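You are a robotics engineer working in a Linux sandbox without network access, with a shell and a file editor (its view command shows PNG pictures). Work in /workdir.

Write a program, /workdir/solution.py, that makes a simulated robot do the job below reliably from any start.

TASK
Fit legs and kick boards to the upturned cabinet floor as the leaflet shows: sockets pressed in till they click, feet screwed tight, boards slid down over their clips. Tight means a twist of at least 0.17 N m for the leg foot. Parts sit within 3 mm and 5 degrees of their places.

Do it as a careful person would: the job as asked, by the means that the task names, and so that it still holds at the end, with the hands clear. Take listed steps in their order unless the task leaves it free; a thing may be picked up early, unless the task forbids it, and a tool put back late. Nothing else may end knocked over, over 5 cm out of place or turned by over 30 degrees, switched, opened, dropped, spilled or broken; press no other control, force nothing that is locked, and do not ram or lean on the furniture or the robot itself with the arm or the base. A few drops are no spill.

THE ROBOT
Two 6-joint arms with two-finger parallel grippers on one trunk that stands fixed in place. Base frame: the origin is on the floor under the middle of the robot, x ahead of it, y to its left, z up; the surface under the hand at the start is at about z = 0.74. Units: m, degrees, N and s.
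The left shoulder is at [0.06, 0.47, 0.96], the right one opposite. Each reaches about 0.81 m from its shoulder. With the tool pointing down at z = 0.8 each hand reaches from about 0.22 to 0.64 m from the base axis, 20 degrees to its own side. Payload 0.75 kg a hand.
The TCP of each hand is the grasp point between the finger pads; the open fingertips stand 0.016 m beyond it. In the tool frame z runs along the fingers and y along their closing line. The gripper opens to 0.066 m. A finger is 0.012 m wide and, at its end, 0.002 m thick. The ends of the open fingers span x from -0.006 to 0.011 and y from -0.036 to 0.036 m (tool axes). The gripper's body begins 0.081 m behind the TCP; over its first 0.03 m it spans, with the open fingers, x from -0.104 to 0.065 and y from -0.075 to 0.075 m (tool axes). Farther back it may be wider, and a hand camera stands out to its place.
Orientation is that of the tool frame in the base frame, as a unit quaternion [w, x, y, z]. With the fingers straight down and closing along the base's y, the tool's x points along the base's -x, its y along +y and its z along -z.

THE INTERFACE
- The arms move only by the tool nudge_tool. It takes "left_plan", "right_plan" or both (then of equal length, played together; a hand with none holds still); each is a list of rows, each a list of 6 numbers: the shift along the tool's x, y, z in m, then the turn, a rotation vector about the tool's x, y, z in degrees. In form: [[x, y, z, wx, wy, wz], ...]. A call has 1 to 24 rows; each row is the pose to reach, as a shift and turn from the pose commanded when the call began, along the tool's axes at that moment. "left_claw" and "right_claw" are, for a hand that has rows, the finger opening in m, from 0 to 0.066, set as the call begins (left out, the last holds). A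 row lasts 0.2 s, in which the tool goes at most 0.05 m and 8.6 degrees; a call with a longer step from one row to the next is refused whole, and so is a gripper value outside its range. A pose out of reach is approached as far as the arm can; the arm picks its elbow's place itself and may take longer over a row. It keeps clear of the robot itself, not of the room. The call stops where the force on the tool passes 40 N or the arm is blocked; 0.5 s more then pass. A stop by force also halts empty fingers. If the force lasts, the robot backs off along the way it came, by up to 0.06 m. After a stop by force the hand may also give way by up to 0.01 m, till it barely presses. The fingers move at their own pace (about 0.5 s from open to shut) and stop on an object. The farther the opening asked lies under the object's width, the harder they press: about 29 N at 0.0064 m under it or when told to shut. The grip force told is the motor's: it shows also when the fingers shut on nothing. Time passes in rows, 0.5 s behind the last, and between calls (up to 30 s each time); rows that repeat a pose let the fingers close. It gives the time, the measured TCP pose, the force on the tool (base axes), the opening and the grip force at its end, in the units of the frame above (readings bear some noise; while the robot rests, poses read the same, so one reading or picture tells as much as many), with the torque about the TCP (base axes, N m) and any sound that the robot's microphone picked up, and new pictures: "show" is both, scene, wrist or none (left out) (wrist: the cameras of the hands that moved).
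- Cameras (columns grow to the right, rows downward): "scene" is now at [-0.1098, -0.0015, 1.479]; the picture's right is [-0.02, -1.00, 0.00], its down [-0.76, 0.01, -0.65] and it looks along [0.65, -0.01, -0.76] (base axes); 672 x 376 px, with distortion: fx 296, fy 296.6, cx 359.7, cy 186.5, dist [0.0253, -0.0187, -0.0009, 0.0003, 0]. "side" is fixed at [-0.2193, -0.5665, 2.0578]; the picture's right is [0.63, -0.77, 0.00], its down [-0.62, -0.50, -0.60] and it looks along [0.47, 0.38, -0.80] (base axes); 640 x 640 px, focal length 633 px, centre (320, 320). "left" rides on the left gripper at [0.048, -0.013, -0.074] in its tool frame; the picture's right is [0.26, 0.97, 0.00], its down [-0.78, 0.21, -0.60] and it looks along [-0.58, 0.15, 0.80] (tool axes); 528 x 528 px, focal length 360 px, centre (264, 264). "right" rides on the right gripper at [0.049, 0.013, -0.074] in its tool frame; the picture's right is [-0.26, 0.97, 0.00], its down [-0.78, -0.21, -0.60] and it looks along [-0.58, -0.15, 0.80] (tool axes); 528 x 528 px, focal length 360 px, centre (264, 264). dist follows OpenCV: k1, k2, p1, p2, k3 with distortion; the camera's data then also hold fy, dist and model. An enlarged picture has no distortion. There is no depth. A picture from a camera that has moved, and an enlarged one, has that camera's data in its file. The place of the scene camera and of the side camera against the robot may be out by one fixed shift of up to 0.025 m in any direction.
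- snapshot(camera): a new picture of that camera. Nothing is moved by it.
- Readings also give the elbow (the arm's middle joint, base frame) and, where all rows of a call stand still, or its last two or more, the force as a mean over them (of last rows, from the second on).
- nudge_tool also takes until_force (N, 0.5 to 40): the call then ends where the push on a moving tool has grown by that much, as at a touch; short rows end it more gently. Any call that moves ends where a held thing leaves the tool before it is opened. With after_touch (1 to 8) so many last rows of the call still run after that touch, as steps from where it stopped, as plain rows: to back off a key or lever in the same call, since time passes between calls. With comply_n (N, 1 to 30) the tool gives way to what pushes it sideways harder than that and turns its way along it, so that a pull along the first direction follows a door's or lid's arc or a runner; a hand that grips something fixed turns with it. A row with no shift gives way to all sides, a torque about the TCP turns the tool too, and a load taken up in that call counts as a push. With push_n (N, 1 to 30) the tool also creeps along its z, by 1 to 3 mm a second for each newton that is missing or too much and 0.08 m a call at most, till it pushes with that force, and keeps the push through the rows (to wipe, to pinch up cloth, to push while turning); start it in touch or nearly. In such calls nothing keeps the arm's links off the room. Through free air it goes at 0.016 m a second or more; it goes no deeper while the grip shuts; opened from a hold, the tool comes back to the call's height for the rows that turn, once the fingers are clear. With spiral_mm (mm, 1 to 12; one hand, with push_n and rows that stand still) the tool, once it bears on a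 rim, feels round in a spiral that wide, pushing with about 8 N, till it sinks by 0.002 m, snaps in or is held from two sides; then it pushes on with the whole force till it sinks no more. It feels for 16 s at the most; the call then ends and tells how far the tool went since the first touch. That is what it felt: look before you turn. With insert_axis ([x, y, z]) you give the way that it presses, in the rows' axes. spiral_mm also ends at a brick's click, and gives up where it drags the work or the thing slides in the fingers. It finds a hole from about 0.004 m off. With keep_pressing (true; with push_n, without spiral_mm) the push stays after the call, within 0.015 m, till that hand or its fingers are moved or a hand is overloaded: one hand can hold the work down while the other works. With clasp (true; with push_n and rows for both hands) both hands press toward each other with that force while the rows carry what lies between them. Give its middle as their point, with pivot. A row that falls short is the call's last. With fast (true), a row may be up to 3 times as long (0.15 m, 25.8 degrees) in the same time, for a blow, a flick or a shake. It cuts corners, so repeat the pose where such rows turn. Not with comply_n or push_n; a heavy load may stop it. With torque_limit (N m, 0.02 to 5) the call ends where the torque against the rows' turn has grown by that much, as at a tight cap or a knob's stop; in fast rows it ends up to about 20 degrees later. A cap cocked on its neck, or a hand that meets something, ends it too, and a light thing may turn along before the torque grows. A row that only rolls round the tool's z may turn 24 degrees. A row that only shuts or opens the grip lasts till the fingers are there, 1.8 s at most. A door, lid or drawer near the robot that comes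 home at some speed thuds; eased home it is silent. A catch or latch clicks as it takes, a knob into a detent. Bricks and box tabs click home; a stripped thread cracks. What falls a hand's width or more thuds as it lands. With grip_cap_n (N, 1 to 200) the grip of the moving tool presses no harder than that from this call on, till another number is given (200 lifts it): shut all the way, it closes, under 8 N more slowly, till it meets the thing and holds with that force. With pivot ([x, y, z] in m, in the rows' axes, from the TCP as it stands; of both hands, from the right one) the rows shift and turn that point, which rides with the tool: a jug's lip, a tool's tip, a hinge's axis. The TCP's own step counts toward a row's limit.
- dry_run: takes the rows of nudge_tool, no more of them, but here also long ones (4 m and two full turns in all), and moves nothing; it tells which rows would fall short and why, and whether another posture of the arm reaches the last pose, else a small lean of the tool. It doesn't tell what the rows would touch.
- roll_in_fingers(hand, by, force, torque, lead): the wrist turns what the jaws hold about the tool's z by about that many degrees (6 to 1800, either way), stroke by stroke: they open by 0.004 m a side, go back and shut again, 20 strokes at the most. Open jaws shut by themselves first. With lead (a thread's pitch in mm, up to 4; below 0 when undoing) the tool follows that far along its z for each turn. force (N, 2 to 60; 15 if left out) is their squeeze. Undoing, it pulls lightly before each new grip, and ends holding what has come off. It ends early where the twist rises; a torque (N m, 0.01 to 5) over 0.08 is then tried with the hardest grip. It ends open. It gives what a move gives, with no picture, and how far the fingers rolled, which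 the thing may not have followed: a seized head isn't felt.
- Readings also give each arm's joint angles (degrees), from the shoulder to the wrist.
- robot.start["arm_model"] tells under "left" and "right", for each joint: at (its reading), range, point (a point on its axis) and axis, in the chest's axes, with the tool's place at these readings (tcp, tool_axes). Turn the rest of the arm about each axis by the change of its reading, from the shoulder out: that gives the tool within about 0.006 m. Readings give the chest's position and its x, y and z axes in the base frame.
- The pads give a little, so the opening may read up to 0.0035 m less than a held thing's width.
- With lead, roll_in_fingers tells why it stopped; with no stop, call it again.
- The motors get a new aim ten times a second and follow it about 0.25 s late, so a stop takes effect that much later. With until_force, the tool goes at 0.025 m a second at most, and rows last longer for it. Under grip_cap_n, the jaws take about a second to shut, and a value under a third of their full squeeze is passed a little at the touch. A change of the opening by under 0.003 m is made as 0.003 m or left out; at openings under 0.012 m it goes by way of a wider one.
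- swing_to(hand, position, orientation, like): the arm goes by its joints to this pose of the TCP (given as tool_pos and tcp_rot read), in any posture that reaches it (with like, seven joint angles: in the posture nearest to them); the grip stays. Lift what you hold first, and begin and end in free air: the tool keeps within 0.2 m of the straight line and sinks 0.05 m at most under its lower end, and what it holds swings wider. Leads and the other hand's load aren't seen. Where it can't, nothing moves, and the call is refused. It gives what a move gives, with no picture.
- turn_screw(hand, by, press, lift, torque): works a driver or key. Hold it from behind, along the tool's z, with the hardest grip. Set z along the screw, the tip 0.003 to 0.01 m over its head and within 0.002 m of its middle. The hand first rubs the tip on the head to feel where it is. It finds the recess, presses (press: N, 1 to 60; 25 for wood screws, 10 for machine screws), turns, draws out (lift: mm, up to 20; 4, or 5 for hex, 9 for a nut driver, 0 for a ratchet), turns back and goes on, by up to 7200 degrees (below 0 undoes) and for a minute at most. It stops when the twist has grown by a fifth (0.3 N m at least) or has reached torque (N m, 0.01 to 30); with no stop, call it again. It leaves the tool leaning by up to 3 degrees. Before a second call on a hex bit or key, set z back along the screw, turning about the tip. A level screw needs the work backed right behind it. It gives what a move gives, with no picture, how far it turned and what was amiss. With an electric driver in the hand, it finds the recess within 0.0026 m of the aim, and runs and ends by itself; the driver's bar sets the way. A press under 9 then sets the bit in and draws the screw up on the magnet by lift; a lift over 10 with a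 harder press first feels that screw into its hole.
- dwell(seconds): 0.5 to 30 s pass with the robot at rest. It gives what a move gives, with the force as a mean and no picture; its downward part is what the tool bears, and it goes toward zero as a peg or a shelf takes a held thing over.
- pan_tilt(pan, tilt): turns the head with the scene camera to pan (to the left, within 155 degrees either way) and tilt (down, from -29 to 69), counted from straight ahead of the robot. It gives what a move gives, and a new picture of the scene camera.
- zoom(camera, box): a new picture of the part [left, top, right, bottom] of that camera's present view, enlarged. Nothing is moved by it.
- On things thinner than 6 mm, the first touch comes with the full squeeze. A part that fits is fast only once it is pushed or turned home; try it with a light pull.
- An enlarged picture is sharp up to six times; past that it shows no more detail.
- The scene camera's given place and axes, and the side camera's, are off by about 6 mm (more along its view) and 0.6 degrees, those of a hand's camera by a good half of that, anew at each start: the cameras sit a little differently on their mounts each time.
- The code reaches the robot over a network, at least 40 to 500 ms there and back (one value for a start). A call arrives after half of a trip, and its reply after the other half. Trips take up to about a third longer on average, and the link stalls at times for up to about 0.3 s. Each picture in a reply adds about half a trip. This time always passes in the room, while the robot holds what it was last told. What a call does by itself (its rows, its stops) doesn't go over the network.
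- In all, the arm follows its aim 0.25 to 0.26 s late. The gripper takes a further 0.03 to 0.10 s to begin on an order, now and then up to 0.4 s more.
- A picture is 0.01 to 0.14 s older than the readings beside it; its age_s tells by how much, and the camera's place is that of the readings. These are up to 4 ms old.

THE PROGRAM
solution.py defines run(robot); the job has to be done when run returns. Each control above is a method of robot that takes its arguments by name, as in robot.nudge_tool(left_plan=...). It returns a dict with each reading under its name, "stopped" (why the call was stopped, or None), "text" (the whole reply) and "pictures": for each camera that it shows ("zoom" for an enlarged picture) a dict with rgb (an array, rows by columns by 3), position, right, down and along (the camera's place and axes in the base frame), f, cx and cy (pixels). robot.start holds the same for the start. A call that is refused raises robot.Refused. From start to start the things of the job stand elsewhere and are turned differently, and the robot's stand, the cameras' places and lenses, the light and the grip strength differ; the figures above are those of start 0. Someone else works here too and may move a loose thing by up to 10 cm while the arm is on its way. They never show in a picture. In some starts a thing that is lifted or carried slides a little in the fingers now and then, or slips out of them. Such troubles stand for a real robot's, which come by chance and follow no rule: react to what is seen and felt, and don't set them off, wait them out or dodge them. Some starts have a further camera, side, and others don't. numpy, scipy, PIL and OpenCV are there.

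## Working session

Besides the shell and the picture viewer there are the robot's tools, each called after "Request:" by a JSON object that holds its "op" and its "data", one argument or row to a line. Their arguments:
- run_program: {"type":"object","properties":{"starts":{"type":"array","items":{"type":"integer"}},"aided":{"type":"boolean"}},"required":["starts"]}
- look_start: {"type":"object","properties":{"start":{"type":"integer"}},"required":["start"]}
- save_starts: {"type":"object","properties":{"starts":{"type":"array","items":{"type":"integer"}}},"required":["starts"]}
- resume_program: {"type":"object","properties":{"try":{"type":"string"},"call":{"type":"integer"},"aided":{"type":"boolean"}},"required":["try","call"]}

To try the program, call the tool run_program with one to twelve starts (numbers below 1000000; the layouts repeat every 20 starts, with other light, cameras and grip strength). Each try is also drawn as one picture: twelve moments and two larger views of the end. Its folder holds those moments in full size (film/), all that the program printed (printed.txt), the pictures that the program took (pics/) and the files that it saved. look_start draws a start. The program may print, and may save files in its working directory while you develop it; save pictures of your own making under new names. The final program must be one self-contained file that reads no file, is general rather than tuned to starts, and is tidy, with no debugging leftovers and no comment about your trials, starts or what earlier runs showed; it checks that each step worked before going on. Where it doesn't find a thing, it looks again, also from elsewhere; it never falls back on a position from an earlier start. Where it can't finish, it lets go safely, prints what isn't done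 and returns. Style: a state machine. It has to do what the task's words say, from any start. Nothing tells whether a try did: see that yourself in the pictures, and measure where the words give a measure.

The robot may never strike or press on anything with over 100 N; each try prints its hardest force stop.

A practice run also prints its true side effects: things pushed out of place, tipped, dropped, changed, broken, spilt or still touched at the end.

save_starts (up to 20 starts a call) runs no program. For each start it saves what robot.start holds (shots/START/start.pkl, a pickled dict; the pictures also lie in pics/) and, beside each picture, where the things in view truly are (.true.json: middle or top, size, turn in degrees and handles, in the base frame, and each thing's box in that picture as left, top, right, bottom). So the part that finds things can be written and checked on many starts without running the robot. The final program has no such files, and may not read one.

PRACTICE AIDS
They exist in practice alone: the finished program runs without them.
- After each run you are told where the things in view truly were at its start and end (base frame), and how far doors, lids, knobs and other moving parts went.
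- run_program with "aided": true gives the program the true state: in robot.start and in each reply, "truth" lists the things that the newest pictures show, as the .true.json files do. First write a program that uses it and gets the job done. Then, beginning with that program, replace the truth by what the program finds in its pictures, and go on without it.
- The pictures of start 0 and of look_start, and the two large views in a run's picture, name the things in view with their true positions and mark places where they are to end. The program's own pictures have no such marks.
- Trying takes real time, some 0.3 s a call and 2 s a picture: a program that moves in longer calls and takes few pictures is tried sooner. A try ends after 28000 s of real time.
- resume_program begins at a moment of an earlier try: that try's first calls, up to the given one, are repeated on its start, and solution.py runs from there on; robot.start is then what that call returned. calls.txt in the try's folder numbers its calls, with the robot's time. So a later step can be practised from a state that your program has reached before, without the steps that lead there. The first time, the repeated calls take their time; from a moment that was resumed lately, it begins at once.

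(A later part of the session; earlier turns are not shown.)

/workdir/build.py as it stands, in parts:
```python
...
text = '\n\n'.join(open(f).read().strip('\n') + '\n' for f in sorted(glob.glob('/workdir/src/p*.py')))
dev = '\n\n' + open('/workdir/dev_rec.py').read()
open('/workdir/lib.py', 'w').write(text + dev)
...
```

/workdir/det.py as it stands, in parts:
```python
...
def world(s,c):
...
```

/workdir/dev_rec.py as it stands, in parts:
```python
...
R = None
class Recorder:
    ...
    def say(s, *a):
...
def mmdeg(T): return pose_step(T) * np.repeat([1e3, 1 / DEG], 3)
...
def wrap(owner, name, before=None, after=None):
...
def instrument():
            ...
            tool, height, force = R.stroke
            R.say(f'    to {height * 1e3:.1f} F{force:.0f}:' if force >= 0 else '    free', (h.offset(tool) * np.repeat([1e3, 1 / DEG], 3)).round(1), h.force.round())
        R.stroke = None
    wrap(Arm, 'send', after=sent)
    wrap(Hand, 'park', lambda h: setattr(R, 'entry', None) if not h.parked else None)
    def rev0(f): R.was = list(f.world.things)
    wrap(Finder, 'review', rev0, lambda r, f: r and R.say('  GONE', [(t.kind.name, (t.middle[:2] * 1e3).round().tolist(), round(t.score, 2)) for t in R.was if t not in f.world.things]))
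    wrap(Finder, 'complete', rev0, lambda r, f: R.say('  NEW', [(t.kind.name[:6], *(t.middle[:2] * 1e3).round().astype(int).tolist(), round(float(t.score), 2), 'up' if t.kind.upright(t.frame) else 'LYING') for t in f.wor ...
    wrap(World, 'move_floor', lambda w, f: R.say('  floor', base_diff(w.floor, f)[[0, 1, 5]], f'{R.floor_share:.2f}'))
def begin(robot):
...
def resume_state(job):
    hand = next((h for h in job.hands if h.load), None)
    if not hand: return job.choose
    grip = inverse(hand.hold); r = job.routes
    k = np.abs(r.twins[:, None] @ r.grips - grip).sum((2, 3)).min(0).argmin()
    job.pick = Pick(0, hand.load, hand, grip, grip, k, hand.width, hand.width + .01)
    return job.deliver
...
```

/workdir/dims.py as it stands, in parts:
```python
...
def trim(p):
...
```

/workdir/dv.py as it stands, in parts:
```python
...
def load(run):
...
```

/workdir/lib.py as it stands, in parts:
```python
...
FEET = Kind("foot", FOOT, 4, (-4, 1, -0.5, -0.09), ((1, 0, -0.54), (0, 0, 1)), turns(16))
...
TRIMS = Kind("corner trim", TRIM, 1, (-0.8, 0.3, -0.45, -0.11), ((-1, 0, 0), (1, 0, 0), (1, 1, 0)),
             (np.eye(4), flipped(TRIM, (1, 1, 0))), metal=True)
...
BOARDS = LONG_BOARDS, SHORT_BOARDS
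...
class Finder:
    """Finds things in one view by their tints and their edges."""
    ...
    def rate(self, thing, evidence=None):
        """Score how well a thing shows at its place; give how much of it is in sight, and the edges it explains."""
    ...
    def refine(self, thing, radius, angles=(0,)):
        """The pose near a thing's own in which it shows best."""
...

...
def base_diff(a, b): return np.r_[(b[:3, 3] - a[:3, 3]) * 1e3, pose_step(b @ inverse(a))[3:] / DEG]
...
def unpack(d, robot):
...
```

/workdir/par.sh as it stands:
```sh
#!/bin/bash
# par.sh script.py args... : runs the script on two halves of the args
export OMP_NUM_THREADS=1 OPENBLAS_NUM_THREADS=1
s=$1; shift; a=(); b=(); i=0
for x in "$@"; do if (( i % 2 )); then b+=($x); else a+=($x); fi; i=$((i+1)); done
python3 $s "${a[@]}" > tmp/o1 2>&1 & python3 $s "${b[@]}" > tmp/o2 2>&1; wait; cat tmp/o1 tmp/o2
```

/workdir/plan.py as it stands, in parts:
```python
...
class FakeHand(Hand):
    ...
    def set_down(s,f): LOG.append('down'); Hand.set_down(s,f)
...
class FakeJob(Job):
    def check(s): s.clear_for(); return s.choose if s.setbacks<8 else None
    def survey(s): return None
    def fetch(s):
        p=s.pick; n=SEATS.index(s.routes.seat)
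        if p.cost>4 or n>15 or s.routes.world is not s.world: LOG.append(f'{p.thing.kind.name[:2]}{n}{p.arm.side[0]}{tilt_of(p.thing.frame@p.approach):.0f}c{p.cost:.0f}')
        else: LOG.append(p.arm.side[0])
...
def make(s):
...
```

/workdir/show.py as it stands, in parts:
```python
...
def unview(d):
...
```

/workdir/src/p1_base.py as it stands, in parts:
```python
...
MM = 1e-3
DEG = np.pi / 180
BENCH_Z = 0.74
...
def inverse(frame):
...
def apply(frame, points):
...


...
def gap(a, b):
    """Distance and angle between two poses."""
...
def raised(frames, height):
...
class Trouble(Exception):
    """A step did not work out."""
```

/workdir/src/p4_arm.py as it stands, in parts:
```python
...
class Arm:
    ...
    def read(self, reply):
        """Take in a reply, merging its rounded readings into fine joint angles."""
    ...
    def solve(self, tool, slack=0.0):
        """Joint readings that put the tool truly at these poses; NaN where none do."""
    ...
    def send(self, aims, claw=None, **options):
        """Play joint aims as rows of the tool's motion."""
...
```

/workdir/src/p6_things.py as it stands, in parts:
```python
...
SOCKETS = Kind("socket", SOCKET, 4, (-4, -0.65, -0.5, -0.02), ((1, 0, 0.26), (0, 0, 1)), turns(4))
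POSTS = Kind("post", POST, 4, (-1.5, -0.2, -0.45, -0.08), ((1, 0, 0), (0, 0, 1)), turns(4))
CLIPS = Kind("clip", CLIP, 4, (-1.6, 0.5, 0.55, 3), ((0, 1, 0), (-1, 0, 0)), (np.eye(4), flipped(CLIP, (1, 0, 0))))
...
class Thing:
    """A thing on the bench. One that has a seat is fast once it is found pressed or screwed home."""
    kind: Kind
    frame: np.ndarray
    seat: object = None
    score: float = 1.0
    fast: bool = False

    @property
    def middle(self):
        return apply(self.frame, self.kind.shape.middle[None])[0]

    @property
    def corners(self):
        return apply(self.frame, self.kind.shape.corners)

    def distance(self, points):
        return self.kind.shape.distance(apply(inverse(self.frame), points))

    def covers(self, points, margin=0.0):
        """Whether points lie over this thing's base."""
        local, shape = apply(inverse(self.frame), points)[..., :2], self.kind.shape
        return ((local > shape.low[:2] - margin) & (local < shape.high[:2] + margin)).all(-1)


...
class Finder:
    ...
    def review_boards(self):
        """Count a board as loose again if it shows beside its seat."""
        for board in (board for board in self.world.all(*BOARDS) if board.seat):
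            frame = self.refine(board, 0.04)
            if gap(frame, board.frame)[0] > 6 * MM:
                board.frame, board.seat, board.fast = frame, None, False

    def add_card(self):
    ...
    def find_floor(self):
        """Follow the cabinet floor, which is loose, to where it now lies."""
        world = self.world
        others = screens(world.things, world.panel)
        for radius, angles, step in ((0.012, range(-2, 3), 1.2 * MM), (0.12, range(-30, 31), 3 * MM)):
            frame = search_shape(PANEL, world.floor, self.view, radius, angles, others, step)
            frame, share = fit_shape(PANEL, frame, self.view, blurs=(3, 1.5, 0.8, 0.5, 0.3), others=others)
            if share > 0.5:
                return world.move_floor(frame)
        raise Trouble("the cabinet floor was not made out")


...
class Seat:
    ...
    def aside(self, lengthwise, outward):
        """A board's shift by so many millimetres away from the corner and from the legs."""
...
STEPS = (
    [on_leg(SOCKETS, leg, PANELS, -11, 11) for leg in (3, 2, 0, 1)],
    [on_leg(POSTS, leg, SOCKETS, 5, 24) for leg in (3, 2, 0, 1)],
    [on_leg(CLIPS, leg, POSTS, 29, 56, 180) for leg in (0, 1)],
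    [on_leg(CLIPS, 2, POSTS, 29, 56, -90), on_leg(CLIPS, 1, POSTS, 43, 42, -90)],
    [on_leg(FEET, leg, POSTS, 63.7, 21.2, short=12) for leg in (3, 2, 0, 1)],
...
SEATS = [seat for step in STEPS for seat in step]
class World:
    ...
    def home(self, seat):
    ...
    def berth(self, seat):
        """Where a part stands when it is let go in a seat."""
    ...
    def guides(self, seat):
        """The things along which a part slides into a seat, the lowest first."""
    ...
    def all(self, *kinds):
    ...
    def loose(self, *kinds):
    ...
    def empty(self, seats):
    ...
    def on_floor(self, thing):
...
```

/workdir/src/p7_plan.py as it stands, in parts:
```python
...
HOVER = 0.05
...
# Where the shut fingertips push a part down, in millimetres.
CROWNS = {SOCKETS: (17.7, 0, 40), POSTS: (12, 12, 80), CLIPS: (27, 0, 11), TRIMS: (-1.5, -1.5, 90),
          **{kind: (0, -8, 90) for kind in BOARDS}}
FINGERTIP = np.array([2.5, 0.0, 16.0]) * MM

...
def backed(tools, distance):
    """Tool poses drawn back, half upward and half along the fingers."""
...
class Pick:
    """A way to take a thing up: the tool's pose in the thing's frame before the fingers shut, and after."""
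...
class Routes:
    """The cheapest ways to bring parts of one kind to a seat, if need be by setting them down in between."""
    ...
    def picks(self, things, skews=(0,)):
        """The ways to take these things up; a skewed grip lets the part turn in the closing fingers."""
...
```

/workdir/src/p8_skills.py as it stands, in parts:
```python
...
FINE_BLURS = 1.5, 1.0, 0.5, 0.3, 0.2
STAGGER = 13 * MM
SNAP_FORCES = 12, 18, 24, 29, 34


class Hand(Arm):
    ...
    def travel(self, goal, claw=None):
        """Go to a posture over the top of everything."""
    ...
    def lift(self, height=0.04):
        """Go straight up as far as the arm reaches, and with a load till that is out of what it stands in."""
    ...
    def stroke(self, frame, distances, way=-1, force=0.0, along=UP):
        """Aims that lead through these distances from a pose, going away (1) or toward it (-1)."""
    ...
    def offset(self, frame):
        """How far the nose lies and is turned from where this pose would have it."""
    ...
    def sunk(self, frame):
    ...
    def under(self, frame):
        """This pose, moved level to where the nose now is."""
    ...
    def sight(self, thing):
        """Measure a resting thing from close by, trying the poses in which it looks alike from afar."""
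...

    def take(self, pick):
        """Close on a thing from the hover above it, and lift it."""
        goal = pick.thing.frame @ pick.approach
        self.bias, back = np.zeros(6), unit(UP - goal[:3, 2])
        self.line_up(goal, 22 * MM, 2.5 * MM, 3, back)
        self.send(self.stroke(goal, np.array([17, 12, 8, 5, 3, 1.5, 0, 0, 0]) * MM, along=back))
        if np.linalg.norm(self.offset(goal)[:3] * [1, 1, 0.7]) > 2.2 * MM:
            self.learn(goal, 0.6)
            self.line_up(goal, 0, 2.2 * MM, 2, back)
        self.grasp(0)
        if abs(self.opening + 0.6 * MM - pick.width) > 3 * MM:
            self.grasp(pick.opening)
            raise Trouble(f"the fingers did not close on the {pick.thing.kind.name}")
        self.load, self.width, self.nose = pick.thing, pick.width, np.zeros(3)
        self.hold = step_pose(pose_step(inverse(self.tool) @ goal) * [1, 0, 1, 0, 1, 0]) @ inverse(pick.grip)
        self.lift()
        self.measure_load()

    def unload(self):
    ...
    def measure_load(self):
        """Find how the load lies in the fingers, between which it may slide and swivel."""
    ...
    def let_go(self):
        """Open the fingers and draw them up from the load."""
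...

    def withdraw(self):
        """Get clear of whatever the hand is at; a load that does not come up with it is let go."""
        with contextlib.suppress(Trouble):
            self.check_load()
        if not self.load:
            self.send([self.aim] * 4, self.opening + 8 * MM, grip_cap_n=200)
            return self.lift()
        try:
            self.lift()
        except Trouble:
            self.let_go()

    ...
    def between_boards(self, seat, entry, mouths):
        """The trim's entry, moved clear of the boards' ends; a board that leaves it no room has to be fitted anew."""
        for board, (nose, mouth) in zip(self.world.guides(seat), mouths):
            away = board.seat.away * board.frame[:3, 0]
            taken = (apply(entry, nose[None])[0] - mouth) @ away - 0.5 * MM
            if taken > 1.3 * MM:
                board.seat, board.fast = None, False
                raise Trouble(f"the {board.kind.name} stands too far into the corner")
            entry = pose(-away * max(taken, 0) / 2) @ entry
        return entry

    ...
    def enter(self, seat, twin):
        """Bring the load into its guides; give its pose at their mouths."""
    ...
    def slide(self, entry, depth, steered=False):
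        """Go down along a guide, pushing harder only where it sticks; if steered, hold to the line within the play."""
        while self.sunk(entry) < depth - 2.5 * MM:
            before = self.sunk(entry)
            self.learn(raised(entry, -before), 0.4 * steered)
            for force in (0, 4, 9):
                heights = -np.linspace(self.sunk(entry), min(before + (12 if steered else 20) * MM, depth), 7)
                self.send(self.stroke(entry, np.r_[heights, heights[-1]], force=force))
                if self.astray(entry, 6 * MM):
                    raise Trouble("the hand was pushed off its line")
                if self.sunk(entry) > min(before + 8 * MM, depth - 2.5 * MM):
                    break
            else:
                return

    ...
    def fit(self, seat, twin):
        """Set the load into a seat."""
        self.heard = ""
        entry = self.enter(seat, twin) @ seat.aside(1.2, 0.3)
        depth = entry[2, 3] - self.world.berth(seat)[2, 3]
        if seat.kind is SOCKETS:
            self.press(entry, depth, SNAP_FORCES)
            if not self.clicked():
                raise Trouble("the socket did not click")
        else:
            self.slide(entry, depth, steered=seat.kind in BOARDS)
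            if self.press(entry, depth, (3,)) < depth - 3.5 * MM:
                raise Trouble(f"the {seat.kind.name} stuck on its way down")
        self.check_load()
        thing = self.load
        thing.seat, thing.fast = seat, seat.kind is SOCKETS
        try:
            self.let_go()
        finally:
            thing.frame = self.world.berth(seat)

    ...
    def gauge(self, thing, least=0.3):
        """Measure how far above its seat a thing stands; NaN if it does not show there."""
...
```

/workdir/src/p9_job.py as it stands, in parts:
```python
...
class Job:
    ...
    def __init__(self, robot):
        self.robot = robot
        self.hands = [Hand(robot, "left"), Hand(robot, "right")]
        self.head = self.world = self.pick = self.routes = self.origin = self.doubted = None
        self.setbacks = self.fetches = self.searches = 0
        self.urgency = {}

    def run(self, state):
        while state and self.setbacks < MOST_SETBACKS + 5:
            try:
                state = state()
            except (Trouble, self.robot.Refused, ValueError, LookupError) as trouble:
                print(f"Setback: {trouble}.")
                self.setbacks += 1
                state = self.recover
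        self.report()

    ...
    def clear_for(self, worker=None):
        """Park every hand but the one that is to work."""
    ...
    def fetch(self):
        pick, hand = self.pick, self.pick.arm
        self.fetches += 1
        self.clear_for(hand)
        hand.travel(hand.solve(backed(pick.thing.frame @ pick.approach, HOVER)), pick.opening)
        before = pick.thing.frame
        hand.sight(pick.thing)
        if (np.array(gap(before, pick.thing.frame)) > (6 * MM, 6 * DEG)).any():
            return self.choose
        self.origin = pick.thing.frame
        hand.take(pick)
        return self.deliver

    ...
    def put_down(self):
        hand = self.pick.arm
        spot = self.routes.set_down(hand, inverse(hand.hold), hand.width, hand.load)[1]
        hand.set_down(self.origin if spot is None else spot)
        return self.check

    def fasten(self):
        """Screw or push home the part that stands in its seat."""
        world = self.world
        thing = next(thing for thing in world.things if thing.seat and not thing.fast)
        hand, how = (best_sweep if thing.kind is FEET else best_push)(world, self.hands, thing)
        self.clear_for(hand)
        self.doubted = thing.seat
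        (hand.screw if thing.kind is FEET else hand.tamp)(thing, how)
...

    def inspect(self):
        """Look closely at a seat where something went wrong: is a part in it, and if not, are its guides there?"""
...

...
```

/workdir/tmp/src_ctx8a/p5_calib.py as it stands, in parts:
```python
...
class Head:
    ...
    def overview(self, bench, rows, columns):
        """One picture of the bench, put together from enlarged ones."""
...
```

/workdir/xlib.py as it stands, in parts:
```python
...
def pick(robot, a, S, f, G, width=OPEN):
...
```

```bash
cd /workdir; python3 build.py lib; cat > tmp/rev.py <<'E'
import sys; sys.path.insert(0,'/workdir')
from show import *
import lib, time
class Rb: pass
for run in ('028_start36','028_start21','028_start33'):
    states=sorted(glob.glob(f'runs/{run}/s[0-9]*.pkl'))
    for f in sorted(glob.glob(f'runs/{run}/ov*.pkl')):
        n=int(f[-8:-4]); st=[s for s in states if int(s[-8:-4])>=n]
        if not st or n<500: continue
        job=unpack(pickle.load(open(st[0],'rb')),Rb()); w=job.world
        if any(h.load for h in job.hands): continue
        v=unview(pickle.load(open(f,'rb'))); F=Finder(v,w); out=[]
        for t in w.things:
            if t.seat and t.kind in (FEET,*BOARDS,TRIMS):
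                t0=time.time()
                if t.kind in BOARDS: fr=F.refine(t,0.04); out.append(f'{t.kind.name[:5]} {base_diff(t.frame,fr)[[0,1,5]].round(1)} {time.time()-t0:.1f}s')
                s=F.rate(t)[0]; out.append(f'{t.kind.name[0]}{t.score:.2f}/{s:.1f}')
        if out: print(run[-2:],n,' '.join(out),flush=True)
E
python3 tmp/rev.py 2>&1 | awk 'NR%2==1' | head -50 & (python3 plan.py 0 1 3 13 16 > tmp/plan.txt 2>&1); wait; cat tmp/plan.txt
```

```text
36 549 f0.27/0.9
36 561 f0.18/0.9
36 614 f0.49/0.9 f0.57/0.9
36 725 f0.48/0.9 f0.86/0.9 f0.77/0.9
36 807 f0.48/0.9 f0.77/0.9 f0.87/0.9 f0.83/0.9
36 900 long  [0.7 2.4 0.1] 0.1s l0.50/0.8 f0.48/0.9 f0.69/0.9 f0.88/0.9 f0.80/0.9
36 1004 long  [ 0.2  2.5 -0.1] 0.1s l0.66/0.7 short [-1.5 -0.1 -0.6] 0.0s s0.53/0.6 c0.06/0.7 f0.46/0.9 f0.72/0.9 f0.87/0.9 f0.83/0.9
36 1027 long  [ 0.1  2.5 -0.1] 0.1s l0.67/0.7 short [-1.5 -0.  -0.7] 0.0s s0.52/0.6 f0.47/0.9 f0.72/0.9 f0.86/0.9 f0.83/0.9 c0.07/0.6
36 1055 long  [ 0.2  2.6 -0.1] 0.1s l0.62/0.8 short [-1.4  0.1 -0.8] 0.0s s0.47/0.7 f0.48/0.9 f0.74/0.9 f0.86/0.9 f0.81/0.9
36 1069 long  [ 0.2  2.6 -0.1] 0.1s l0.62/0.8 short [-1.4  0.1 -0.8] 0.0s s0.47/0.7 f0.48/0.9 f0.73/0.9 f0.87/0.9 f0.81/0.9
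36 1077 long  [ 0.2  2.6 -0.1] 0.1s l0.61/0.8 short [-1.4  0.1 -0.8] 0.1s s0.46/0.7 f0.47/0.9 f0.74/0.9 f0.86/0.9 f0.83/0.9
36 1085 long  [ 0.2  2.5 -0.1] 0.1s l0.62/0.8 short [-1.4  0.1 -0.8] 0.0s s0.46/0.7 f0.48/0.9 f0.76/0.9 f0.86/0.9 f0.82/0.9
36 1093 long  [ 0.2  2.6 -0.1] 0.1s l0.62/0.8 short [-1.4  0.1 -0.8] 0.0s s0.46/0.7 f0.48/0.9 f0.74/0.9 f0.87/0.9 f0.81/0.9
36 1101 long  [ 0.2  2.5 -0.1] 0.1s l0.62/0.8 short [-1.4  0.  -0.8] 0.1s s0.46/0.7 f0.48/0.9 f0.73/0.9 f0.86/0.9 f0.82/0.9
21 504 f0.78/0.9 f0.78/0.9
21 614 f0.67/0.9 f0.53/0.9 f0.78/0.9
21 696 f0.71/0.9 f0.80/0.9 f0.66/0.9 f0.78/0.9
21 789 f0.65/0.9 f0.82/0.9 f0.62/0.9 f0.73/0.9
21 830 long  [-1.3 -0.2  0. ] 0.1s l0.56/0.8 f0.69/0.9 f0.75/0.9 f0.61/0.9 f0.78/0.9
21 870 long  [8.9 1.3 0.2] 0.1s l0.18/0.8 short [-39.3  -7.2   0.2] 0.0s s0.00/0.7 f0.53/0.9 f0.46/0.9 f0.41/0.9 f0.72/0.9
21 891 long  [8.7 1.  0.1] 0.0s l0.18/0.8 f0.51/0.9 f0.55/0.9 f0.43/0.9 f0.72/0.9
21 949 long  [8.5 1.9 0.3] 0.1s l0.28/0.8 f0.73/0.9 f0.48/0.9 f0.43/0.9 f0.78/0.9 short [ 4.4  5.9 -0.3] 0.0s s0.00/0.8
21 977 long  [9.4 1.1 0.3] 0.1s l0.26/0.8 f0.71/0.9 f0.46/0.9 f0.32/0.9 f0.78/0.9
21 1004 long  [9.2 1.  0.3] 0.1s l0.27/0.8 f0.74/0.9 f0.43/0.9 f0.38/0.9 f0.79/0.9
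21 1046 long  [9.8 0.4 0.5] 0.1s l0.20/0.8 f0.71/0.9 f0.52/0.9 f0.30/0.9 f0.78/0.9
21 1087 long  [9.2 0.4 0.5] 0.1s l0.25/0.8 f0.71/0.9 f0.56/0.9 f0.34/0.9 f0.77/0.9
21 1134 long  [8.7 2.3 0.3] 0.1s l0.25/0.8 f0.63/0.9 f0.47/0.9 f0.33/0.9 f0.78/0.9
21 1142 long  [8.7 2.3 0.3] 0.1s l0.26/0.8 f0.63/0.9 f0.46/0.9 f0.34/0.9 f0.78/0.9
21 1150 long  [8.7 2.3 0.3] 0.1s l0.26/0.8 f0.64/0.9 f0.47/0.9 f0.35/0.9 f0.79/0.9
21 1158 long  [8.7 2.3 0.3] 0.1s l0.26/0.8 f0.63/0.9 f0.47/0.9 f0.34/0.9 f0.79/0.9
21 1166 long  [8.7 2.3 0.3] 0.1s l0.26/0.8 f0.63/0.9 f0.47/0.9 f0.35/0.9 f0.78/0.9
33 554 f0.83/0.9
33 668 f0.85/0.9 f0.75/0.9
33 742 f0.86/0.9 f0.84/0.9
33 770 f0.87/0.9 f0.83/0.9 f0.73/0.9
33 854 f0.87/0.9 f0.84/0.9 f0.73/0.9 f0.65/0.9
33 961 long  [ -2.5 -31.   -0.2] 0.1s l0.16/1.0 f0.86/0.9 f0.84/0.9 f0.73/0.9 f0.68/0.9
33 1023 long  [ -2.1 -21.4   0.5] 0.1s l0.25/0.8 f0.85/0.9 f0.84/0.9 f0.72/0.9 f0.61/0.9
33 1081 long  [ -5.9 -20.7  -1.6] 0.1s l0.14/0.8 f0.86/0.9 f0.70/0.9 f0.71/0.9 f0.27/0.9
33 1136 long  [ -4.8 -21.   -2. ] 0.1s l0.22/0.8 f0.83/0.9 f0.11/0.9 f0.68/0.9 f0.57/0.9
33 1186 long  [ -4.  -21.1  -1.5] 0.1s l0.23/0.8 short [-3.3 -1.5 -1.1] 0.0s s0.30/0.7 f0.85/0.9 f0.12/0.9 f0.73/0.9 f0.48/0.9
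33 1236 long  [ -3.9 -21.1  -1.7] 0.1s l0.27/0.8 short [-1.7 -1.5 -1.1] 0.0s s0.34/0.7 f0.84/0.9 f0.13/0.9 f0.69/0.9 f0.58/0.9
33 1250 long  [ -3.9 -21.2  -1.7] 0.1s l0.25/0.8 short [-1.6 -1.5 -1.1] 0.0s s0.32/0.7 f0.84/0.9 f0.12/0.9 f0.70/0.9 f0.56/0.9
33 1266 long  [ -3.9 -21.1  -1.7] 0.1s l0.26/0.8 short [-1.7 -1.5 -1.1] 0.0s s0.34/0.7 f0.85/0.9 f0.12/0.9 f0.69/0.9 f0.57/0.9
33 1274 long  [ -3.9 -21.1  -1.7] 0.1s l0.26/0.8 short [-1.5 -1.5 -1.1] 0.0s s0.34/0.7 f0.84/0.9 f0.13/0.9 f0.69/0.9 f0.57/0.9
33 1282 long  [ -3.9 -21.1  -1.7] 0.1s l0.27/0.8 short [-1.8 -1.5 -1. ] 0.0s s0.34/0.7 f0.84/0.9 f0.12/0.9 f0.68/0.9 f0.57/0.9
33 1296 long  [ -3.9 -21.1  -1.7] 0.1s l0.25/0.8 short [-1.8 -1.5 -1. ] 0.0s s0.33/0.7 f0.84/0.9 f0.13/0.9 f0.70/0.9 f0.56/0.9
33 1304 long  [ -3.9 -21.2  -1.7] 0.1s l0.26/0.8 short [-1.7 -1.4 -1.1] 0.1s s0.34/0.7 f0.85/0.9 f0.11/0.9 f0.69/0.9 f0.57/0.9
0 107s n=24 rows=5765 calls=490 l l down r l so3l45c6 down r l r l l l l l down r cl11l45c5 down r l swl190/5 r swr115/35 l swl335/0 r swr335/0 lo16r20c3 down lo16l0c1 sh17r0c0 co18r15c0 tampr0 <<All parts are fitted.>>
1 32s n=19 rows=5053 calls=418 l l l l l l l l l l l l l swl335/0 r swl105/40 r swl335/0 r swl335/0 lo16r30c0 [room 2] sh17r15c0 co18r15c0 tampr0 <<All parts are fitted.>>
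3 134s n=27 rows=6785 calls=573 r l down r l down r l down r r r l l down r l down r l down r l down r cl11l50c6 down r r swr80/50 r swr135/25 r swr155/20 r swr335/0 lo16r0c0 sh17r5c0 co18r35c1 tampr0 <<All parts are fitted.>>
13 91s n=22 rows=5472 calls=461 l r l l l l down r l l l l l down r l down r r swl115/35 r swr330/0 r swl335/0 r swr335/0 lo16r10c0 sh17r5c0 co18r20c0 tampr0 <<All parts are fitted.>>
16 35s n=20 rows=5136 calls=428 l l l l l l l l l l l l r down l swl335/0 r swl115/45 r swl335/0 r swl335/0 lo16r30c0 <<Setback: the long board stuck on its way down.>> down sh17r20c0 co18r5c0 tampr0 <<All parts are fitted.>>
```

```bash
cd /workdir; cat > tmp/ed.py <<'E'
def sub(path, old, new, count=1):
    s=open(path).read(); assert s.count(old)>=1, (path, old); assert count!=1 or s.count(old)==1,(path,old,s.count(old)); open(path,'w').write(s.replace(old,new))
p1,p2,p3,p4,p5,p6,p7,p8,p9=[f'/workdir/src/{n}.py' for n in ('p1_base','p2_shapes','p3_vision','p4_arm','p5_calib','p6_things','p7_plan','p8_skills','p9_job')]
dev='/workdir/dev_rec.py'
E
python3 - <<'E'
exec(open('tmp/ed.py').read())
sub(p6,'''        """Count a board as loose again if it shows beside its seat."""
        for board in (board for board in self.world.all(*BOARDS) if board.seat):
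            frame = self.refine(board, 0.04)
            if gap(frame, board.frame)[0] > 6 * MM:
                board.frame, board.seat, board.fast = frame, None, False
''','''        """Measure the fitted boards: one beside its seat is loose, and one far out in its play is not fast."""
        for board in (board for board in self.world.all(*BOARDS) if board.seat):
            seat, board.frame = board.seat, self.refine(board, 0.04)
            x, y = (inverse(self.world.home(seat)) @ board.frame)[:2, 3]
            if np.hypot(x, y) > 6 * MM:
                board.seat, board.fast = None, False
            elif seat.away * x < 0 or np.hypot(x, y) > 2.3 * MM:
                board.fast &= board.shifts >= 3 or not self.world.empty(STEPS[-1])
''')
sub(p6,'''    fast: bool = False
''','''    fast: bool = False
    shifts: int = 0
''')
sub(p7,'''CROWNS = {SOCKETS: (17.7, 0, 40), POSTS: (12, 12, 80), CLIPS: (27, 0, 11), TRIMS: (-1.5, -1.5, 90),
          **{kind: (0, -8, 90) for kind in BOARDS}}
''','''CROWNS = {SOCKETS: (17.7, 0, 40), POSTS: (12, 12, 80), CLIPS: (27, 0, 11), TRIMS: (-1.5, -1.5, 90)}
''')
sub(p8,'''    def take(self, pick):
        """Close on a thing from the hover above it, and lift it."""
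''','''    def approach(self, pick):
        """Hover over a thing and measure it; whether it lies as the pick supposes."""
        before = pick.thing.frame
        self.travel(self.solve(backed(before @ pick.approach, HOVER)), pick.opening)
        self.sight(pick.thing)
        return (np.array(gap(before, pick.thing.frame)) < (6 * MM, 6 * DEG)).all()

    def take(self, pick):
        """Close on a thing from the hover above it."""
''')
sub(p8,'''@ inverse(pick.grip)
        self.lift()
        self.measure_load()
''','''@ inverse(pick.grip)
''')
sub(p8,'''        while self.sunk(entry) < depth - 2.5 * MM:
            before = self.sunk(entry)
''','''        step = (12 if steered else 20) * MM
        while self.sunk(entry) < depth - 2.5 * MM:
            before = self.sunk(entry)
''')
sub(p8,'min(before + (12 if steered else 20) * MM, depth)','min(before + step, depth)')
sub(p8,'min(before + 8 * MM, depth - 2.5 * MM)','min(before + 0.4 * step, depth - 2.5 * MM)')
sub(p8,'''        entry = self.enter(seat, twin) @ seat.aside(1.2, 0.3)
        depth = entry[2, 3] - self.world.berth(seat)[2, 3]
''','''        self.lower(seat, self.enter(seat, twin) @ seat.aside(*SLACKEST))

    def reseat(self, pick):
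        """Lift a board a little on its clips, and set it down where it leaves room for the trim."""
        board, seat = pick.thing, pick.thing.seat
        move = inverse(board.frame) @ self.world.home(seat) @ seat.aside(*SLACKEST)
        board.shifts += 1
        self.approach(pick)
        goal = board.frame @ move
        self.take(pick)
        self.send(self.stroke(self.under(goal), np.linspace(3 * MM, 16 * MM, 6), 1))
        self.lower(seat, goal)

    def lower(self, seat, entry):
        """Take the load down its guides along the line of this pose, and leave it in its seat."""
        entry = raised(entry, max(-self.sunk(entry), 0))
        depth = entry[2, 3] - self.world.berth(seat)[2, 3]
''')
sub(p8,'''STAGGER = 13 * MM
''','''STAGGER = 13 * MM
SLACKEST = 0.9, 0.3
''')
sub(p9,'''        hand.travel(hand.solve(backed(pick.thing.frame @ pick.approach, HOVER)), pick.opening)
        before = pick.thing.frame
        hand.sight(pick.thing)
        if (np.array(gap(before, pick.thing.frame)) > (6 * MM, 6 * DEG)).any():
            return self.choose
        self.origin = pick.thing.frame
        hand.take(pick)
''','''        if not hand.approach(pick):
            return self.choose
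        self.origin = pick.thing.frame
        hand.take(pick)
        hand.lift()
        hand.measure_load()
''')
sub(p9,'''        hand, how = (best_sweep''','''        if thing.kind in BOARDS:
            self.routes = Routes(world, self.hands, thing.seat)
            self.pick = min(self.routes.picks([thing]), key=lambda pick: pick.cost)
            return self.shift_board
        hand, how = (best_sweep''')
sub(p9,'''    def inspect(self):''','''    def shift_board(self):
        hand, board = self.pick.arm, self.pick.thing
        self.clear_for(hand)
        hand.reseat(self.pick)
        board.fast = hand.gauge(board) < 2 * MM
        return self.check

    def inspect(self):''')
sub(p8,'''                board.seat, board.fast = None, False
                raise Trouble(f"the {board.kind.name} stands too far into the corner")''','''                board.fast = False
                raise Trouble(f"the {board.kind.name} stands too far into the corner")''')
sub(p8,'has to be fitted anew','has to be shifted')
E
grep -n "load.seat\|\.seat = \|\.seat, " src/p8* src/p9*
```

```text
src/p8_skills.py:441:        thing.seat, thing.fast = seat, seat.kind is SOCKETS
src/p9_job.py:132:        hand.fit(routes.seat, routes.twins[costs.argmin()])
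```

```bash
cd /workdir; python3 - <<'E'
exec(open('tmp/ed.py').read())
sub(p6,'''    shifts: int = 0
''','''    shifts: int = 0
    origin: np.ndarray = None
''')
sub(p8,'''        self.load, self.width, self.nose = pick.thing, pick.width, np.zeros(3)
''','''        self.load, self.width, self.nose = pick.thing, pick.width, np.zeros(3)
        self.load.seat, self.load.fast = None, False
''')
sub(p8,'''    def withdraw(self):''','''    def abandon(self):
        """Lower the load onto whatever is under it, and let go."""
        height = apply(self.frame, self.load.kind.shape.corners)[:, 2].min() - BENCH_Z
        with contextlib.suppress(Trouble):
            self.send(self.stroke(self.frame, -np.linspace(0, height, 20)), until_force=6)
        self.let_go()

    def withdraw(self):''')
sub(p9,'''        self.origin = pick.thing.frame
''','''        pick.thing.origin = pick.thing.frame
''')
sub(p9,'''        self.head = self.world = self.pick = self.routes = self.origin = self.doubted = None
        self.setbacks = self.fetches = self.searches = 0
''','''        self.head = self.world = self.pick = self.routes = self.doubted = None
        self.setbacks = self.fetches = self.searches = self.fumbles = 0
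''')
sub(p9,'''        hand = self.pick.arm
        spot = self.routes.set_down(hand, inverse(hand.hold), hand.width, hand.load)[1]
        hand.set_down(self.origin if spot is None else spot)
        return self.check
''','''        """Stand the load on a free spot, or else where it came from."""
        hand = self.pick.arm
        self.fumbles += 1
        if self.fumbles > 3:
            hand.abandon()
        else:
            spot = self.routes.set_down(hand, inverse(hand.hold), hand.width, hand.load)[1]
            hand.set_down(hand.load.origin if spot is None else spot)
        return self.check
''')
sub(p9,'''        world = self.world
        self.clear_for()
        finder = Finder(self.head.overview(world.bench, 1, 2), world)
''','''        world, self.fumbles = self.world, 0
        self.clear_for()
        finder = Finder(self.head.overview(world.bench, 1, 2), world)
''')
sub(p9,'MOST_SETBACKS + 5','MOST_SETBACKS + 10')
sub(p9,'''        board.fast = hand.gauge(board) < 2 * MM
        return self.check
''','''        if hand.gauge(board) > 2 * MM:
            raise Trouble(f"the {board.kind.name} is not home")
        board.fast = True
        return self.check
''')
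sub(p9,'''    def shift_board(self):
''','''    def shift_board(self):
        """Move a fitted board within its play."""
''')
sub(dev,'''    wrap(World, 'move_floor',''','''    wrap(Finder, 'review_boards', None, lambda r, f: [R.say('  board', t.kind.name, mmdeg(inverse(f.world.home(SEATS[16 + BOARDS.index(t.kind)])) @ t.frame)[[0, 1, 2, 5]].round(1), t.seat is not None, t.fast) for t in f.world.all(*BOARDS) if f.world.on_floor(t)])
    wrap(Hand, 'lower', lambda h, s, e: setattr(R, 'entry', raised(e, max(-h.sunk(e), 0))))
    wrap(Hand, 'between_boards', None, lambda r, h, s, e, m: R.say('  window', base_diff(e, r)[:2].round(1), [round(float((apply(e, n[None])[0] - p) @ (b.seat.away * b.frame[:3, 0]) * 1e3 - .5), 1) for b, (n, p) in zip(h.world.guides(s), m)]))
    wrap(World, 'move_floor',''')
sub(dev,'''    job.pick = Pick(0,''','''    hand.load.origin = hand.load.frame
    job.pick = Pick(0,''')
sub('plan.py','''    def check(s): s.clear_for(); return''','''    def check(s):
        s.fumbles=0
        for b in s.world.all(*BOARDS):
            if b.seat and not b.shifts: b.fast=False
        s.clear_for(); return''')
E
python3 build.py lib; ./par.sh plan.py 16 1 2 5 8 9 2>&1 | cut -c1-300
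```

```text
16 38s n=20 rows=5348 calls=452 l l l l l l l l l l l l r down l swl335/0 r swl115/45 r swl335/0 r swl335/0 lo16r30c0 <<Setback: the long board stuck on its way down.>> down sh17r20c0 co18r5c0 tampr0 <<All parts are fitted.>>
2 137s n=26 rows=6203 calls=537 r l down r l l down r r l down r l po7l55c7 down r l l down r l down r l down r r swr105/40 r swr335/0 r swr335/0 fo15r45c6 [room -4] swr335/0 lo16r10c0 sh17r0c0 co18r15c0 tampr0 <<All parts are fitted.>>
8 87s n=23 rows=6104 calls=519 po7l50c2 down l l down r l l l l down r l l l l l down r l l swl110/40 r swr105/40 r swl335/0 r swr335/0 lo16r10c0 <<Setback: the right arm cannot reach that far.>> down sh17r10c0 co18r20c0 tampr0 <<All parts are fitted.>>
1 33s n=19 rows=5264 calls=442 l l l l l l l l l l l l l swl335/0 r swl105/40 r swl335/0 r swl335/0 lo16r30c0 sh17r15c0 co18r15c0 tampr0 <<All parts are fitted.>>
5 46s n=20 rows=5376 calls=456 l l l so3l25c5 down l l l l l l l l l l swl335/0 l swl105/40 r swl335/0 r swl335/0 lo16r30c1 <<Setback: the long board stuck on its way down.>> down sh17r25c0 co18r5c0 tampr0 <<All parts are fitted.>>
9 77s n=23 rows=5981 calls=502 l l down r l so3l55c4 l l down r l po7r60c8 down r l r l down r l r swl135/20 r swr135/20 r swl335/0 r swr335/0 lo16r10c0 sh17r5c0 co18r15c0 tampr0 <<All parts are fitted.>>
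```

```bash
cd /workdir; cat > tmp/dbg.py <<'E'
import sys; sys.path.insert(0,'/workdir')
from plan import *
s=int(sys.argv[1]); j=make(s); w=j.world
# put the first 16 parts in their seats
for seat in SEATS[:20]:
    if seat.kind in BOARDS: break
    t=w.loose(seat.kind)[0]; t.seat,t.fast,t.frame=seat,True,w.home(seat)
real=FakeHand.stroke
def stroke(h,f,d,*a,**k):
    h.last=(f,d[-1]); return real(h,f,d,*a,**k)
FakeHand.stroke=stroke
rs=FakeHand.send
def send(h,*a,**k):
    rs(h,*a,**k)
    if getattr(h,'last',None) and h.load: print(h.side,'to %.1f'%(h.last[1]*1e3),(h.offset(h.last[0])*np.repeat([1e3,1/DEG],3)).round(1),(h.joints/DEG).round(),(h.bias/DEG).round(1),sys._getframe(1).f_code.co_name)
    h.last=None
FakeHand.send=send
def said(*a):
    print(*a); traceback.print_exc(limit=-3) if sys.exc_info()[1] else None
    if sys.exc_info()[1]: sys.exit()
lib.print=said
j.run(j.choose)
E
python3 tmp/dbg.py 16 2>&1 | tail -22; python3 tmp/dbg.py 8 2>&1 | tail -22
```

```text
left to 0.0 [-0.1  0.2  0.  -0.  -0.  -0. ] [-50.  32.  88.   1.  59.  43.] [ 0.  -0.   0.1  0.  -0.   0. ] press
right to 12.0 [ 0.  0. 12.  0. -0.  0.] [ 50.  48.  48. -18.  72.  50.] [0. 0. 0. 0. 0. 0.] thread_rails
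right to 0.0 [ 0.  0.  0.  0. -0.  0.] [ 51.  51.  44. -19.  74.  51.] [0. 0. 0. 0. 0. 0.] line_up
right to 0.0 [ 0.  0.  0.  0. -0.  0.] [ 52.  52.  42. -19.  75.  51.] [0. 0. 0. 0. 0. 0.] line_up
right to -5.5 [ 0.   0.  -5.5  0.  -0.   0. ] [ 52.  52.  43. -19.  73.  52.] [0. 0. 0. 0. 0. 0.] peck
right to -5.5 [ 0.   0.  -5.5  0.  -0.   0. ] [ 52.  52.  45. -19.  71.  52.] [0. 0. 0. 0. 0. 0.] peck
right to -17.5 [  0.4  -0.1 -17.5  -0.   -0.   -0. ] [ 52.  53.  46. -19.  69.  53.] [-0.   0.  -0.1  0.   0.  -0. ] slide
right to -29.5 [  0.2  -0.1 -29.5  -0.   -0.   -0. ] [ 52.  54.  47. -19.  68.  53.] [-0.   0.  -0.1  0.   0.  -0. ] slide
right to -41.5 [  0.1  -0.  -41.5  -0.   -0.   -0. ] [ 52.  54.  48. -19.  66.  54.] [-0.  0. -0.  0.  0. -0.] slide
right to 0.0 [ 0.1 -0.  -0.  -0.  -0.  -0. ] [ 52.  54.  48. -19.  66.  54.] [-0.  0. -0.  0.  0. -0.] press
right to 16.0 [ 0.  0. 16.  0. -0.  0.] [ 50.  57.  39. -14.  75.  50.] [0. 0. 0. 0. 0. 0.] reseat
right to -12.0 [  0.4  -0.1 -12.   -0.    0.   -0. ] [ 50.  58.  40. -14.  74.  50.] [-0.   0.1 -0.1  0.   0.  -0. ] slide
right to -16.0 [  0.2  -0.1 -16.   -0.   -0.   -0. ] [ 50.  58.  40. -15.  73.  50.] [-0.   0.  -0.1  0.   0.  -0. ] slide
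right to 0.0 [ 0.2 -0.1 -0.  -0.  -0.  -0. ] [ 50.  58.  40. -15.  73.  50.] [-0.   0.  -0.1  0.   0.  -0. ] press
right to 0.0 [ 0.  0.  0.  0. -0.  0.] [  57.   40.   52.   -7.   86. -126.] [0. 0. 0. 0. 0. 0.] line_up
right to -5.5 [ 0.   0.  -5.5  0.  -0.   0. ] [  57.   40.   53.   -7.   84. -126.] [ 0.  0.  0. -0.  0.  0.] peck
right to -25.5 [ -0.   -0.  -25.5  -0.    0.    0. ] [  57.   41.   56.   -7.   81. -126.] [ 0.  0.  0. -0.  0.  0.] slide
right to -45.5 [ -0.   -0.  -45.5  -0.    0.    0. ] [  57.   42.   59.   -7.   77. -125.] [ 0.  0.  0. -0.  0.  0.] slide
right to -65.5 [ -0.   -0.  -65.5  -0.    0.    0. ] [  57.   43.   61.   -7.   74. -125.] [ 0.  0.  0. -0.  0.  0.] slide
right to -74.0 [ -0.  -0. -74.  -0.   0.   0.] [  57.   43.   61.   -7.   73. -125.] [ 0.  0.  0. -0.  0.  0.] slide
right to 0.0 [-0. -0. -0. -0.  0.  0.] [  57.   43.   61.   -7.   73. -125.] [ 0.  0.  0. -0.  0.  0.] press
All parts are fitted.
left to 0.0 [-0.1  0.2  0.   0.  -0.   0. ] [-49.  51.  51.  -7.  73.  39.] [ 0.  -0.1  0.1 -0.  -0.1  0. ] press
right to 12.0 [ 0.  0. 12.  0. -0.  0.] [  34.   45.   51.   -3.   78. -145.] [0. 0. 0. 0. 0. 0.] thread_rails
right to 0.0 [ 0.  0.  0.  0. -0.  0.] [  36.   47.   49.   -4.   78. -143.] [0. 0. 0. 0. 0. 0.] line_up
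right to 0.0 [ 0.  0.  0.  0. -0.  0.] [  36.   47.   48.   -4.   79. -143.] [ 0.  0.  0. -0.  0.  0.] line_up
right to -5.5 [ 0.   0.  -5.5  0.  -0.   0. ] [  36.   48.   49.   -4.   77. -143.] [ 0.  0.  0. -0.  0.  0.] peck
right to -5.5 [ 0.   0.  -5.5  0.  -0.   0. ] [  36.   48.   51.   -4.   75. -142.] [ 0.  0.  0. -0.  0.  0.] peck
right to -17.5 [  0.4  -0.1 -17.5  -0.    0.   -0. ] [  36.   49.   52.   -4.   74. -142.] [-0.   0.1 -0.1  0.   0.1 -0. ] slide
right to -29.5 [  0.2  -0.1 -29.5  -0.   -0.   -0. ] [  36.   49.   53.   -4.   72. -142.] [-0.   0.  -0.1  0.   0.  -0. ] slide
right to -41.5 [  0.1  -0.  -41.5  -0.   -0.   -0. ] [  36.   50.   54.   -4.   70. -142.] [-0.  0. -0.  0.  0. -0.] slide
right to 0.0 [ 0.1 -0.  -0.  -0.  -0.  -0. ] [  36.   50.   54.   -4.   70. -142.] [-0.  0. -0.  0.  0. -0.] press
right to 16.0 [ 0.  0. 16.  0. -0.  0.] [35. 55. 41. -0. 82. 35.] [0. 0. 0. 0. 0. 0.] reseat
right to -12.0 [  0.4  -0.1 -12.   -0.    0.   -0. ] [35. 56. 42. -0. 80. 35.] [-0.   0.1 -0.2  0.   0.1 -0. ] slide
right to -16.0 [  0.2  -0.1 -16.   -0.    0.   -0. ] [35. 56. 42. -0. 80. 35.] [-0.   0.1 -0.1  0.   0.  -0. ] slide
right to 0.0 [ 0.2 -0.1 -0.  -0.   0.  -0. ] [35. 56. 42. -0. 80. 35.] [-0.   0.1 -0.1  0.   0.  -0. ] press
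right to 0.0 [ 0.  0.  0.  0. -0. -0.] [ 36.  23.  82.  20.  65. -60.] [0. 0. 0. 0. 0. 0.] line_up
right to -5.5 [ 0.   0.  -5.5  0.  -0.  -0. ] [ 36.  24.  83.  21.  64. -61.] [ 0.  0.  0. -0.  0.  0.] peck
right to -25.5 [  0.    0.  -25.5   0.   -0.   -0. ] [ 36.  25.  85.  21.  61. -62.] [ 0.  0.  0. -0.  0.  0.] slide
right to -45.5 [  0.    0.  -45.5   0.   -0.   -0. ] [ 36.  27.  87.  22.  58. -63.] [ 0.  0.  0. -0.  0.  0.] slide
right to -65.5 [  0.    0.  -65.5   0.   -0.   -0. ] [ 36.  28.  88.  22.  55. -64.] [ 0.  0.  0. -0.  0.  0.] slide
right to -74.0 [  0.   0. -74.   0.  -0.  -0.] [ 36.  29.  89.  23.  54. -65.] [ 0.  0.  0. -0.  0.  0.] slide
right to 0.0 [ 0.  0.  0.  0. -0. -0.] [ 36.  29.  89.  23.  54. -65.] [ 0.  0.  0. -0.  0.  0.] press
All parts are fitted.
```

```bash
cd /workdir; sed -i 's/^for seat in SEATS\[:20\]:/for seat in SEATS[:int(sys.argv[2])]:/' tmp/dbg.py; (python3 tmp/dbg.py 16 0 2>&1 | tail -22 > tmp/a.txt) & python3 tmp/dbg.py 8 0 2>&1 | tail -18; wait; cat tmp/a.txt
```

```text
left to 0.0 [ 0. -0.  0. -0. -0. -0.] [-38.  41.  73.  25.  25. -39.] [0. 0. 0. 0. 0. 0.] line_up
left to -5.5 [ 0.  -0.  -5.5 -0.  -0.  -0. ] [-38.  42.  73.  26.  24. -41.] [0. 0. 0. 0. 0. 0.] peck
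left to -9.2 [ 0.  -0.  -9.2 -0.  -0.  -0. ] [-38.  42.  73.  26.  24. -41.] [0. 0. 0. 0. 0. 0.] slide
left to 0.0 [ 0. -0.  0. -0. -0. -0.] [-38.  42.  73.  26.  24. -41.] [0. 0. 0. 0. 0. 0.] press
right to 0.0 [ 0.  0.  0.  0. -0. -0.] [ 33.  55.  38.   8.  64. -14.] [0. 0. 0. 0. 0. 0.] line_up
right to -5.5 [ 0.   0.  -5.5  0.  -0.  -0. ] [ 33.  55.  39.   8.  63. -14.] [ 0.  0.  0. -0.  0.  0.] peck
right to -9.2 [ 0.   0.  -9.2  0.  -0.  -0. ] [ 33.  55.  40.   8.  62. -14.] [ 0.  0.  0. -0.  0.  0.] slide
right to 0.0 [ 0.  0.  0.  0. -0. -0.] [ 33.  55.  40.   8.  62. -14.] [ 0.  0.  0. -0.  0.  0.] press
right to 0.0 [ 0.  0.  0.  0. -0.  0.] [54. 53. 45. -5. 49. 13.] [0. 0. 0. 0. 0. 0.] line_up
right to -5.5 [ 0.   0.  -5.5  0.  -0.   0. ] [54. 54. 46. -5. 48. 13.] [0. 0. 0. 0. 0. 0.] peck
right to -9.2 [ 0.   0.  -9.2  0.  -0.   0. ] [54. 54. 46. -5. 48. 13.] [0. 0. 0. 0. 0. 0.] slide
right to 0.0 [ 0.  0.  0.  0. -0.  0.] [54. 54. 46. -5. 48. 13.] [0. 0. 0. 0. 0. 0.] press
right to 0.0 [ 0.  0.  0.  0. -0.  0.] [ 48.  27.  96. -38.  28.  57.] [0. 0. 0. 0. 0. 0.] line_up
right to -5.5 [ 0.   0.  -5.5  0.  -0.   0. ] [ 48.  27.  97. -40.  27.  59.] [ 0.  0.  0. -0.  0.  0.] peck
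right to -9.2 [ 0.   0.  -9.2  0.  -0.   0. ] [ 48.  28.  97. -41.  26.  60.] [ 0.  0.  0. -0.  0.  0.] slide
right to 0.0 [ 0.  0.  0.  0. -0.  0.] [ 48.  28.  97. -41.  26.  60.] [ 0.  0.  0. -0.  0.  0.] press
right to 12.0 [ 0.  0. 12.  0. -0. -0.] [ 53.  58.  26.   6.  93. 143.] [0. 0. 0. 0. 0. 0.] thread_rails
Setback: the right arm cannot reach that far.
right to 0.0 [ 0.  0.  0.  0. -0. -0.] [46. 53. 46. -3. 46. -2.] [0. 0. 0. 0. 0. 0.] line_up
right to -5.5 [ 0.   0.  -5.5  0.  -0.  -0. ] [46. 53. 47. -3. 45. -2.] [ 0.  0.  0. -0.  0.  0.] peck
right to -9.2 [ 0.   0.  -9.2  0.  -0.  -0. ] [46. 54. 47. -3. 45. -2.] [ 0.  0.  0. -0.  0.  0.] slide
right to 0.0 [ 0.  0.  0.  0. -0. -0.] [46. 54. 47. -3. 45. -2.] [ 0.  0.  0. -0.  0.  0.] press
right to 0.0 [ 0.  0.  0.  0. -0. -0.] [ 61.  59.  44.  13.  24. -21.] [0. 0. 0. 0. 0. 0.] line_up
right to -5.5 [ 0.   0.  -5.5  0.  -0.  -0. ] [ 61.  60.  44.  14.  23. -22.] [0. 0. 0. 0. 0. 0.] peck
right to -9.2 [ 0.   0.  -9.2  0.  -0.  -0. ] [ 61.  60.  44.  14.  22. -22.] [0. 0. 0. 0. 0. 0.] slide
right to 0.0 [ 0.  0.  0.  0. -0. -0.] [ 61.  60.  44.  14.  22. -22.] [0. 0. 0. 0. 0. 0.] press
right to 0.0 [ 0.  0.  0.  0. -0.  0.] [ 56.  36.  76. -11.  39.  14.] [0. 0. 0. 0. 0. 0.] line_up
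right to -5.5 [ 0.   0.  -5.5  0.  -0.   0. ] [ 56.  37.  76. -11.  38.  14.] [ 0.  0.  0. -0.  0.  0.] peck
right to -9.2 [ 0.   0.  -9.2  0.  -0.   0. ] [ 56.  37.  77. -11.  38.  14.] [ 0.  0.  0. -0.  0.  0.] slide
right to 0.0 [ 0.  0.  0.  0. -0.  0.] [ 56.  37.  77. -11.  38.  14.] [ 0.  0.  0. -0.  0.  0.] press
right to 12.0 [ 0.  0. 12.  0. -0. -0.] [ 61.  58.  32.  11.  69. 145.] [0. 0. 0. 0. 0. 0.] thread_rails
right to 0.0 [ 0.  0.  0.  0. -0. -0.] [ 59.  61.  28.  11.  70. 144.] [0. 0. 0. 0. 0. 0.] line_up
right to 0.0 [ 0.  0.  0.  0. -0. -0.] [ 59.  61.  27.  11.  71. 144.] [ 0.  0.  0. -0.  0.  0.] line_up
right to -5.5 [-0.  -0.  -5.5 -0.   0.  -0. ] [ 59.  61.  29.  12.  69. 143.] [ 0.  0.  0. -0.  0.  0.] peck
right to -5.5 [-0.  -0.  -5.5 -0.   0.   0. ] [ 59.  61.  32.  12.  66. 143.] [ 0.  0.  0. -0.  0.  0.] peck
right to -17.5 [ 3.2  4.7 -7.2  2.4 -0.6  0.2] [ 57.  53.  48.  18.  54. 136.] [-0.4 -2.   2.   1.7 -2.  -1.7] slide
right to -17.5 [ 3.2  4.7 -7.2  2.4 -0.6  0.2] [ 57.  53.  48.  18.  54. 136.] [-0.4 -2.   2.   1.7 -2.  -1.7] slide
right to -17.5 [ 3.2  4.7 -7.2  2.4 -0.6  0.2] [ 57.  53.  48.  18.  54. 136.] [-0.4 -2.   2.   1.7 -2.  -1.7] slide
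right to 0.0 [ 3.3  4.2 10.6  2.4 -0.7  0.1] [ 57.  51.  50.  20.  52. 134.] [-0.4 -2.   2.   1.7 -2.  -1.7] press
Setback: the long board stuck on its way down.
```

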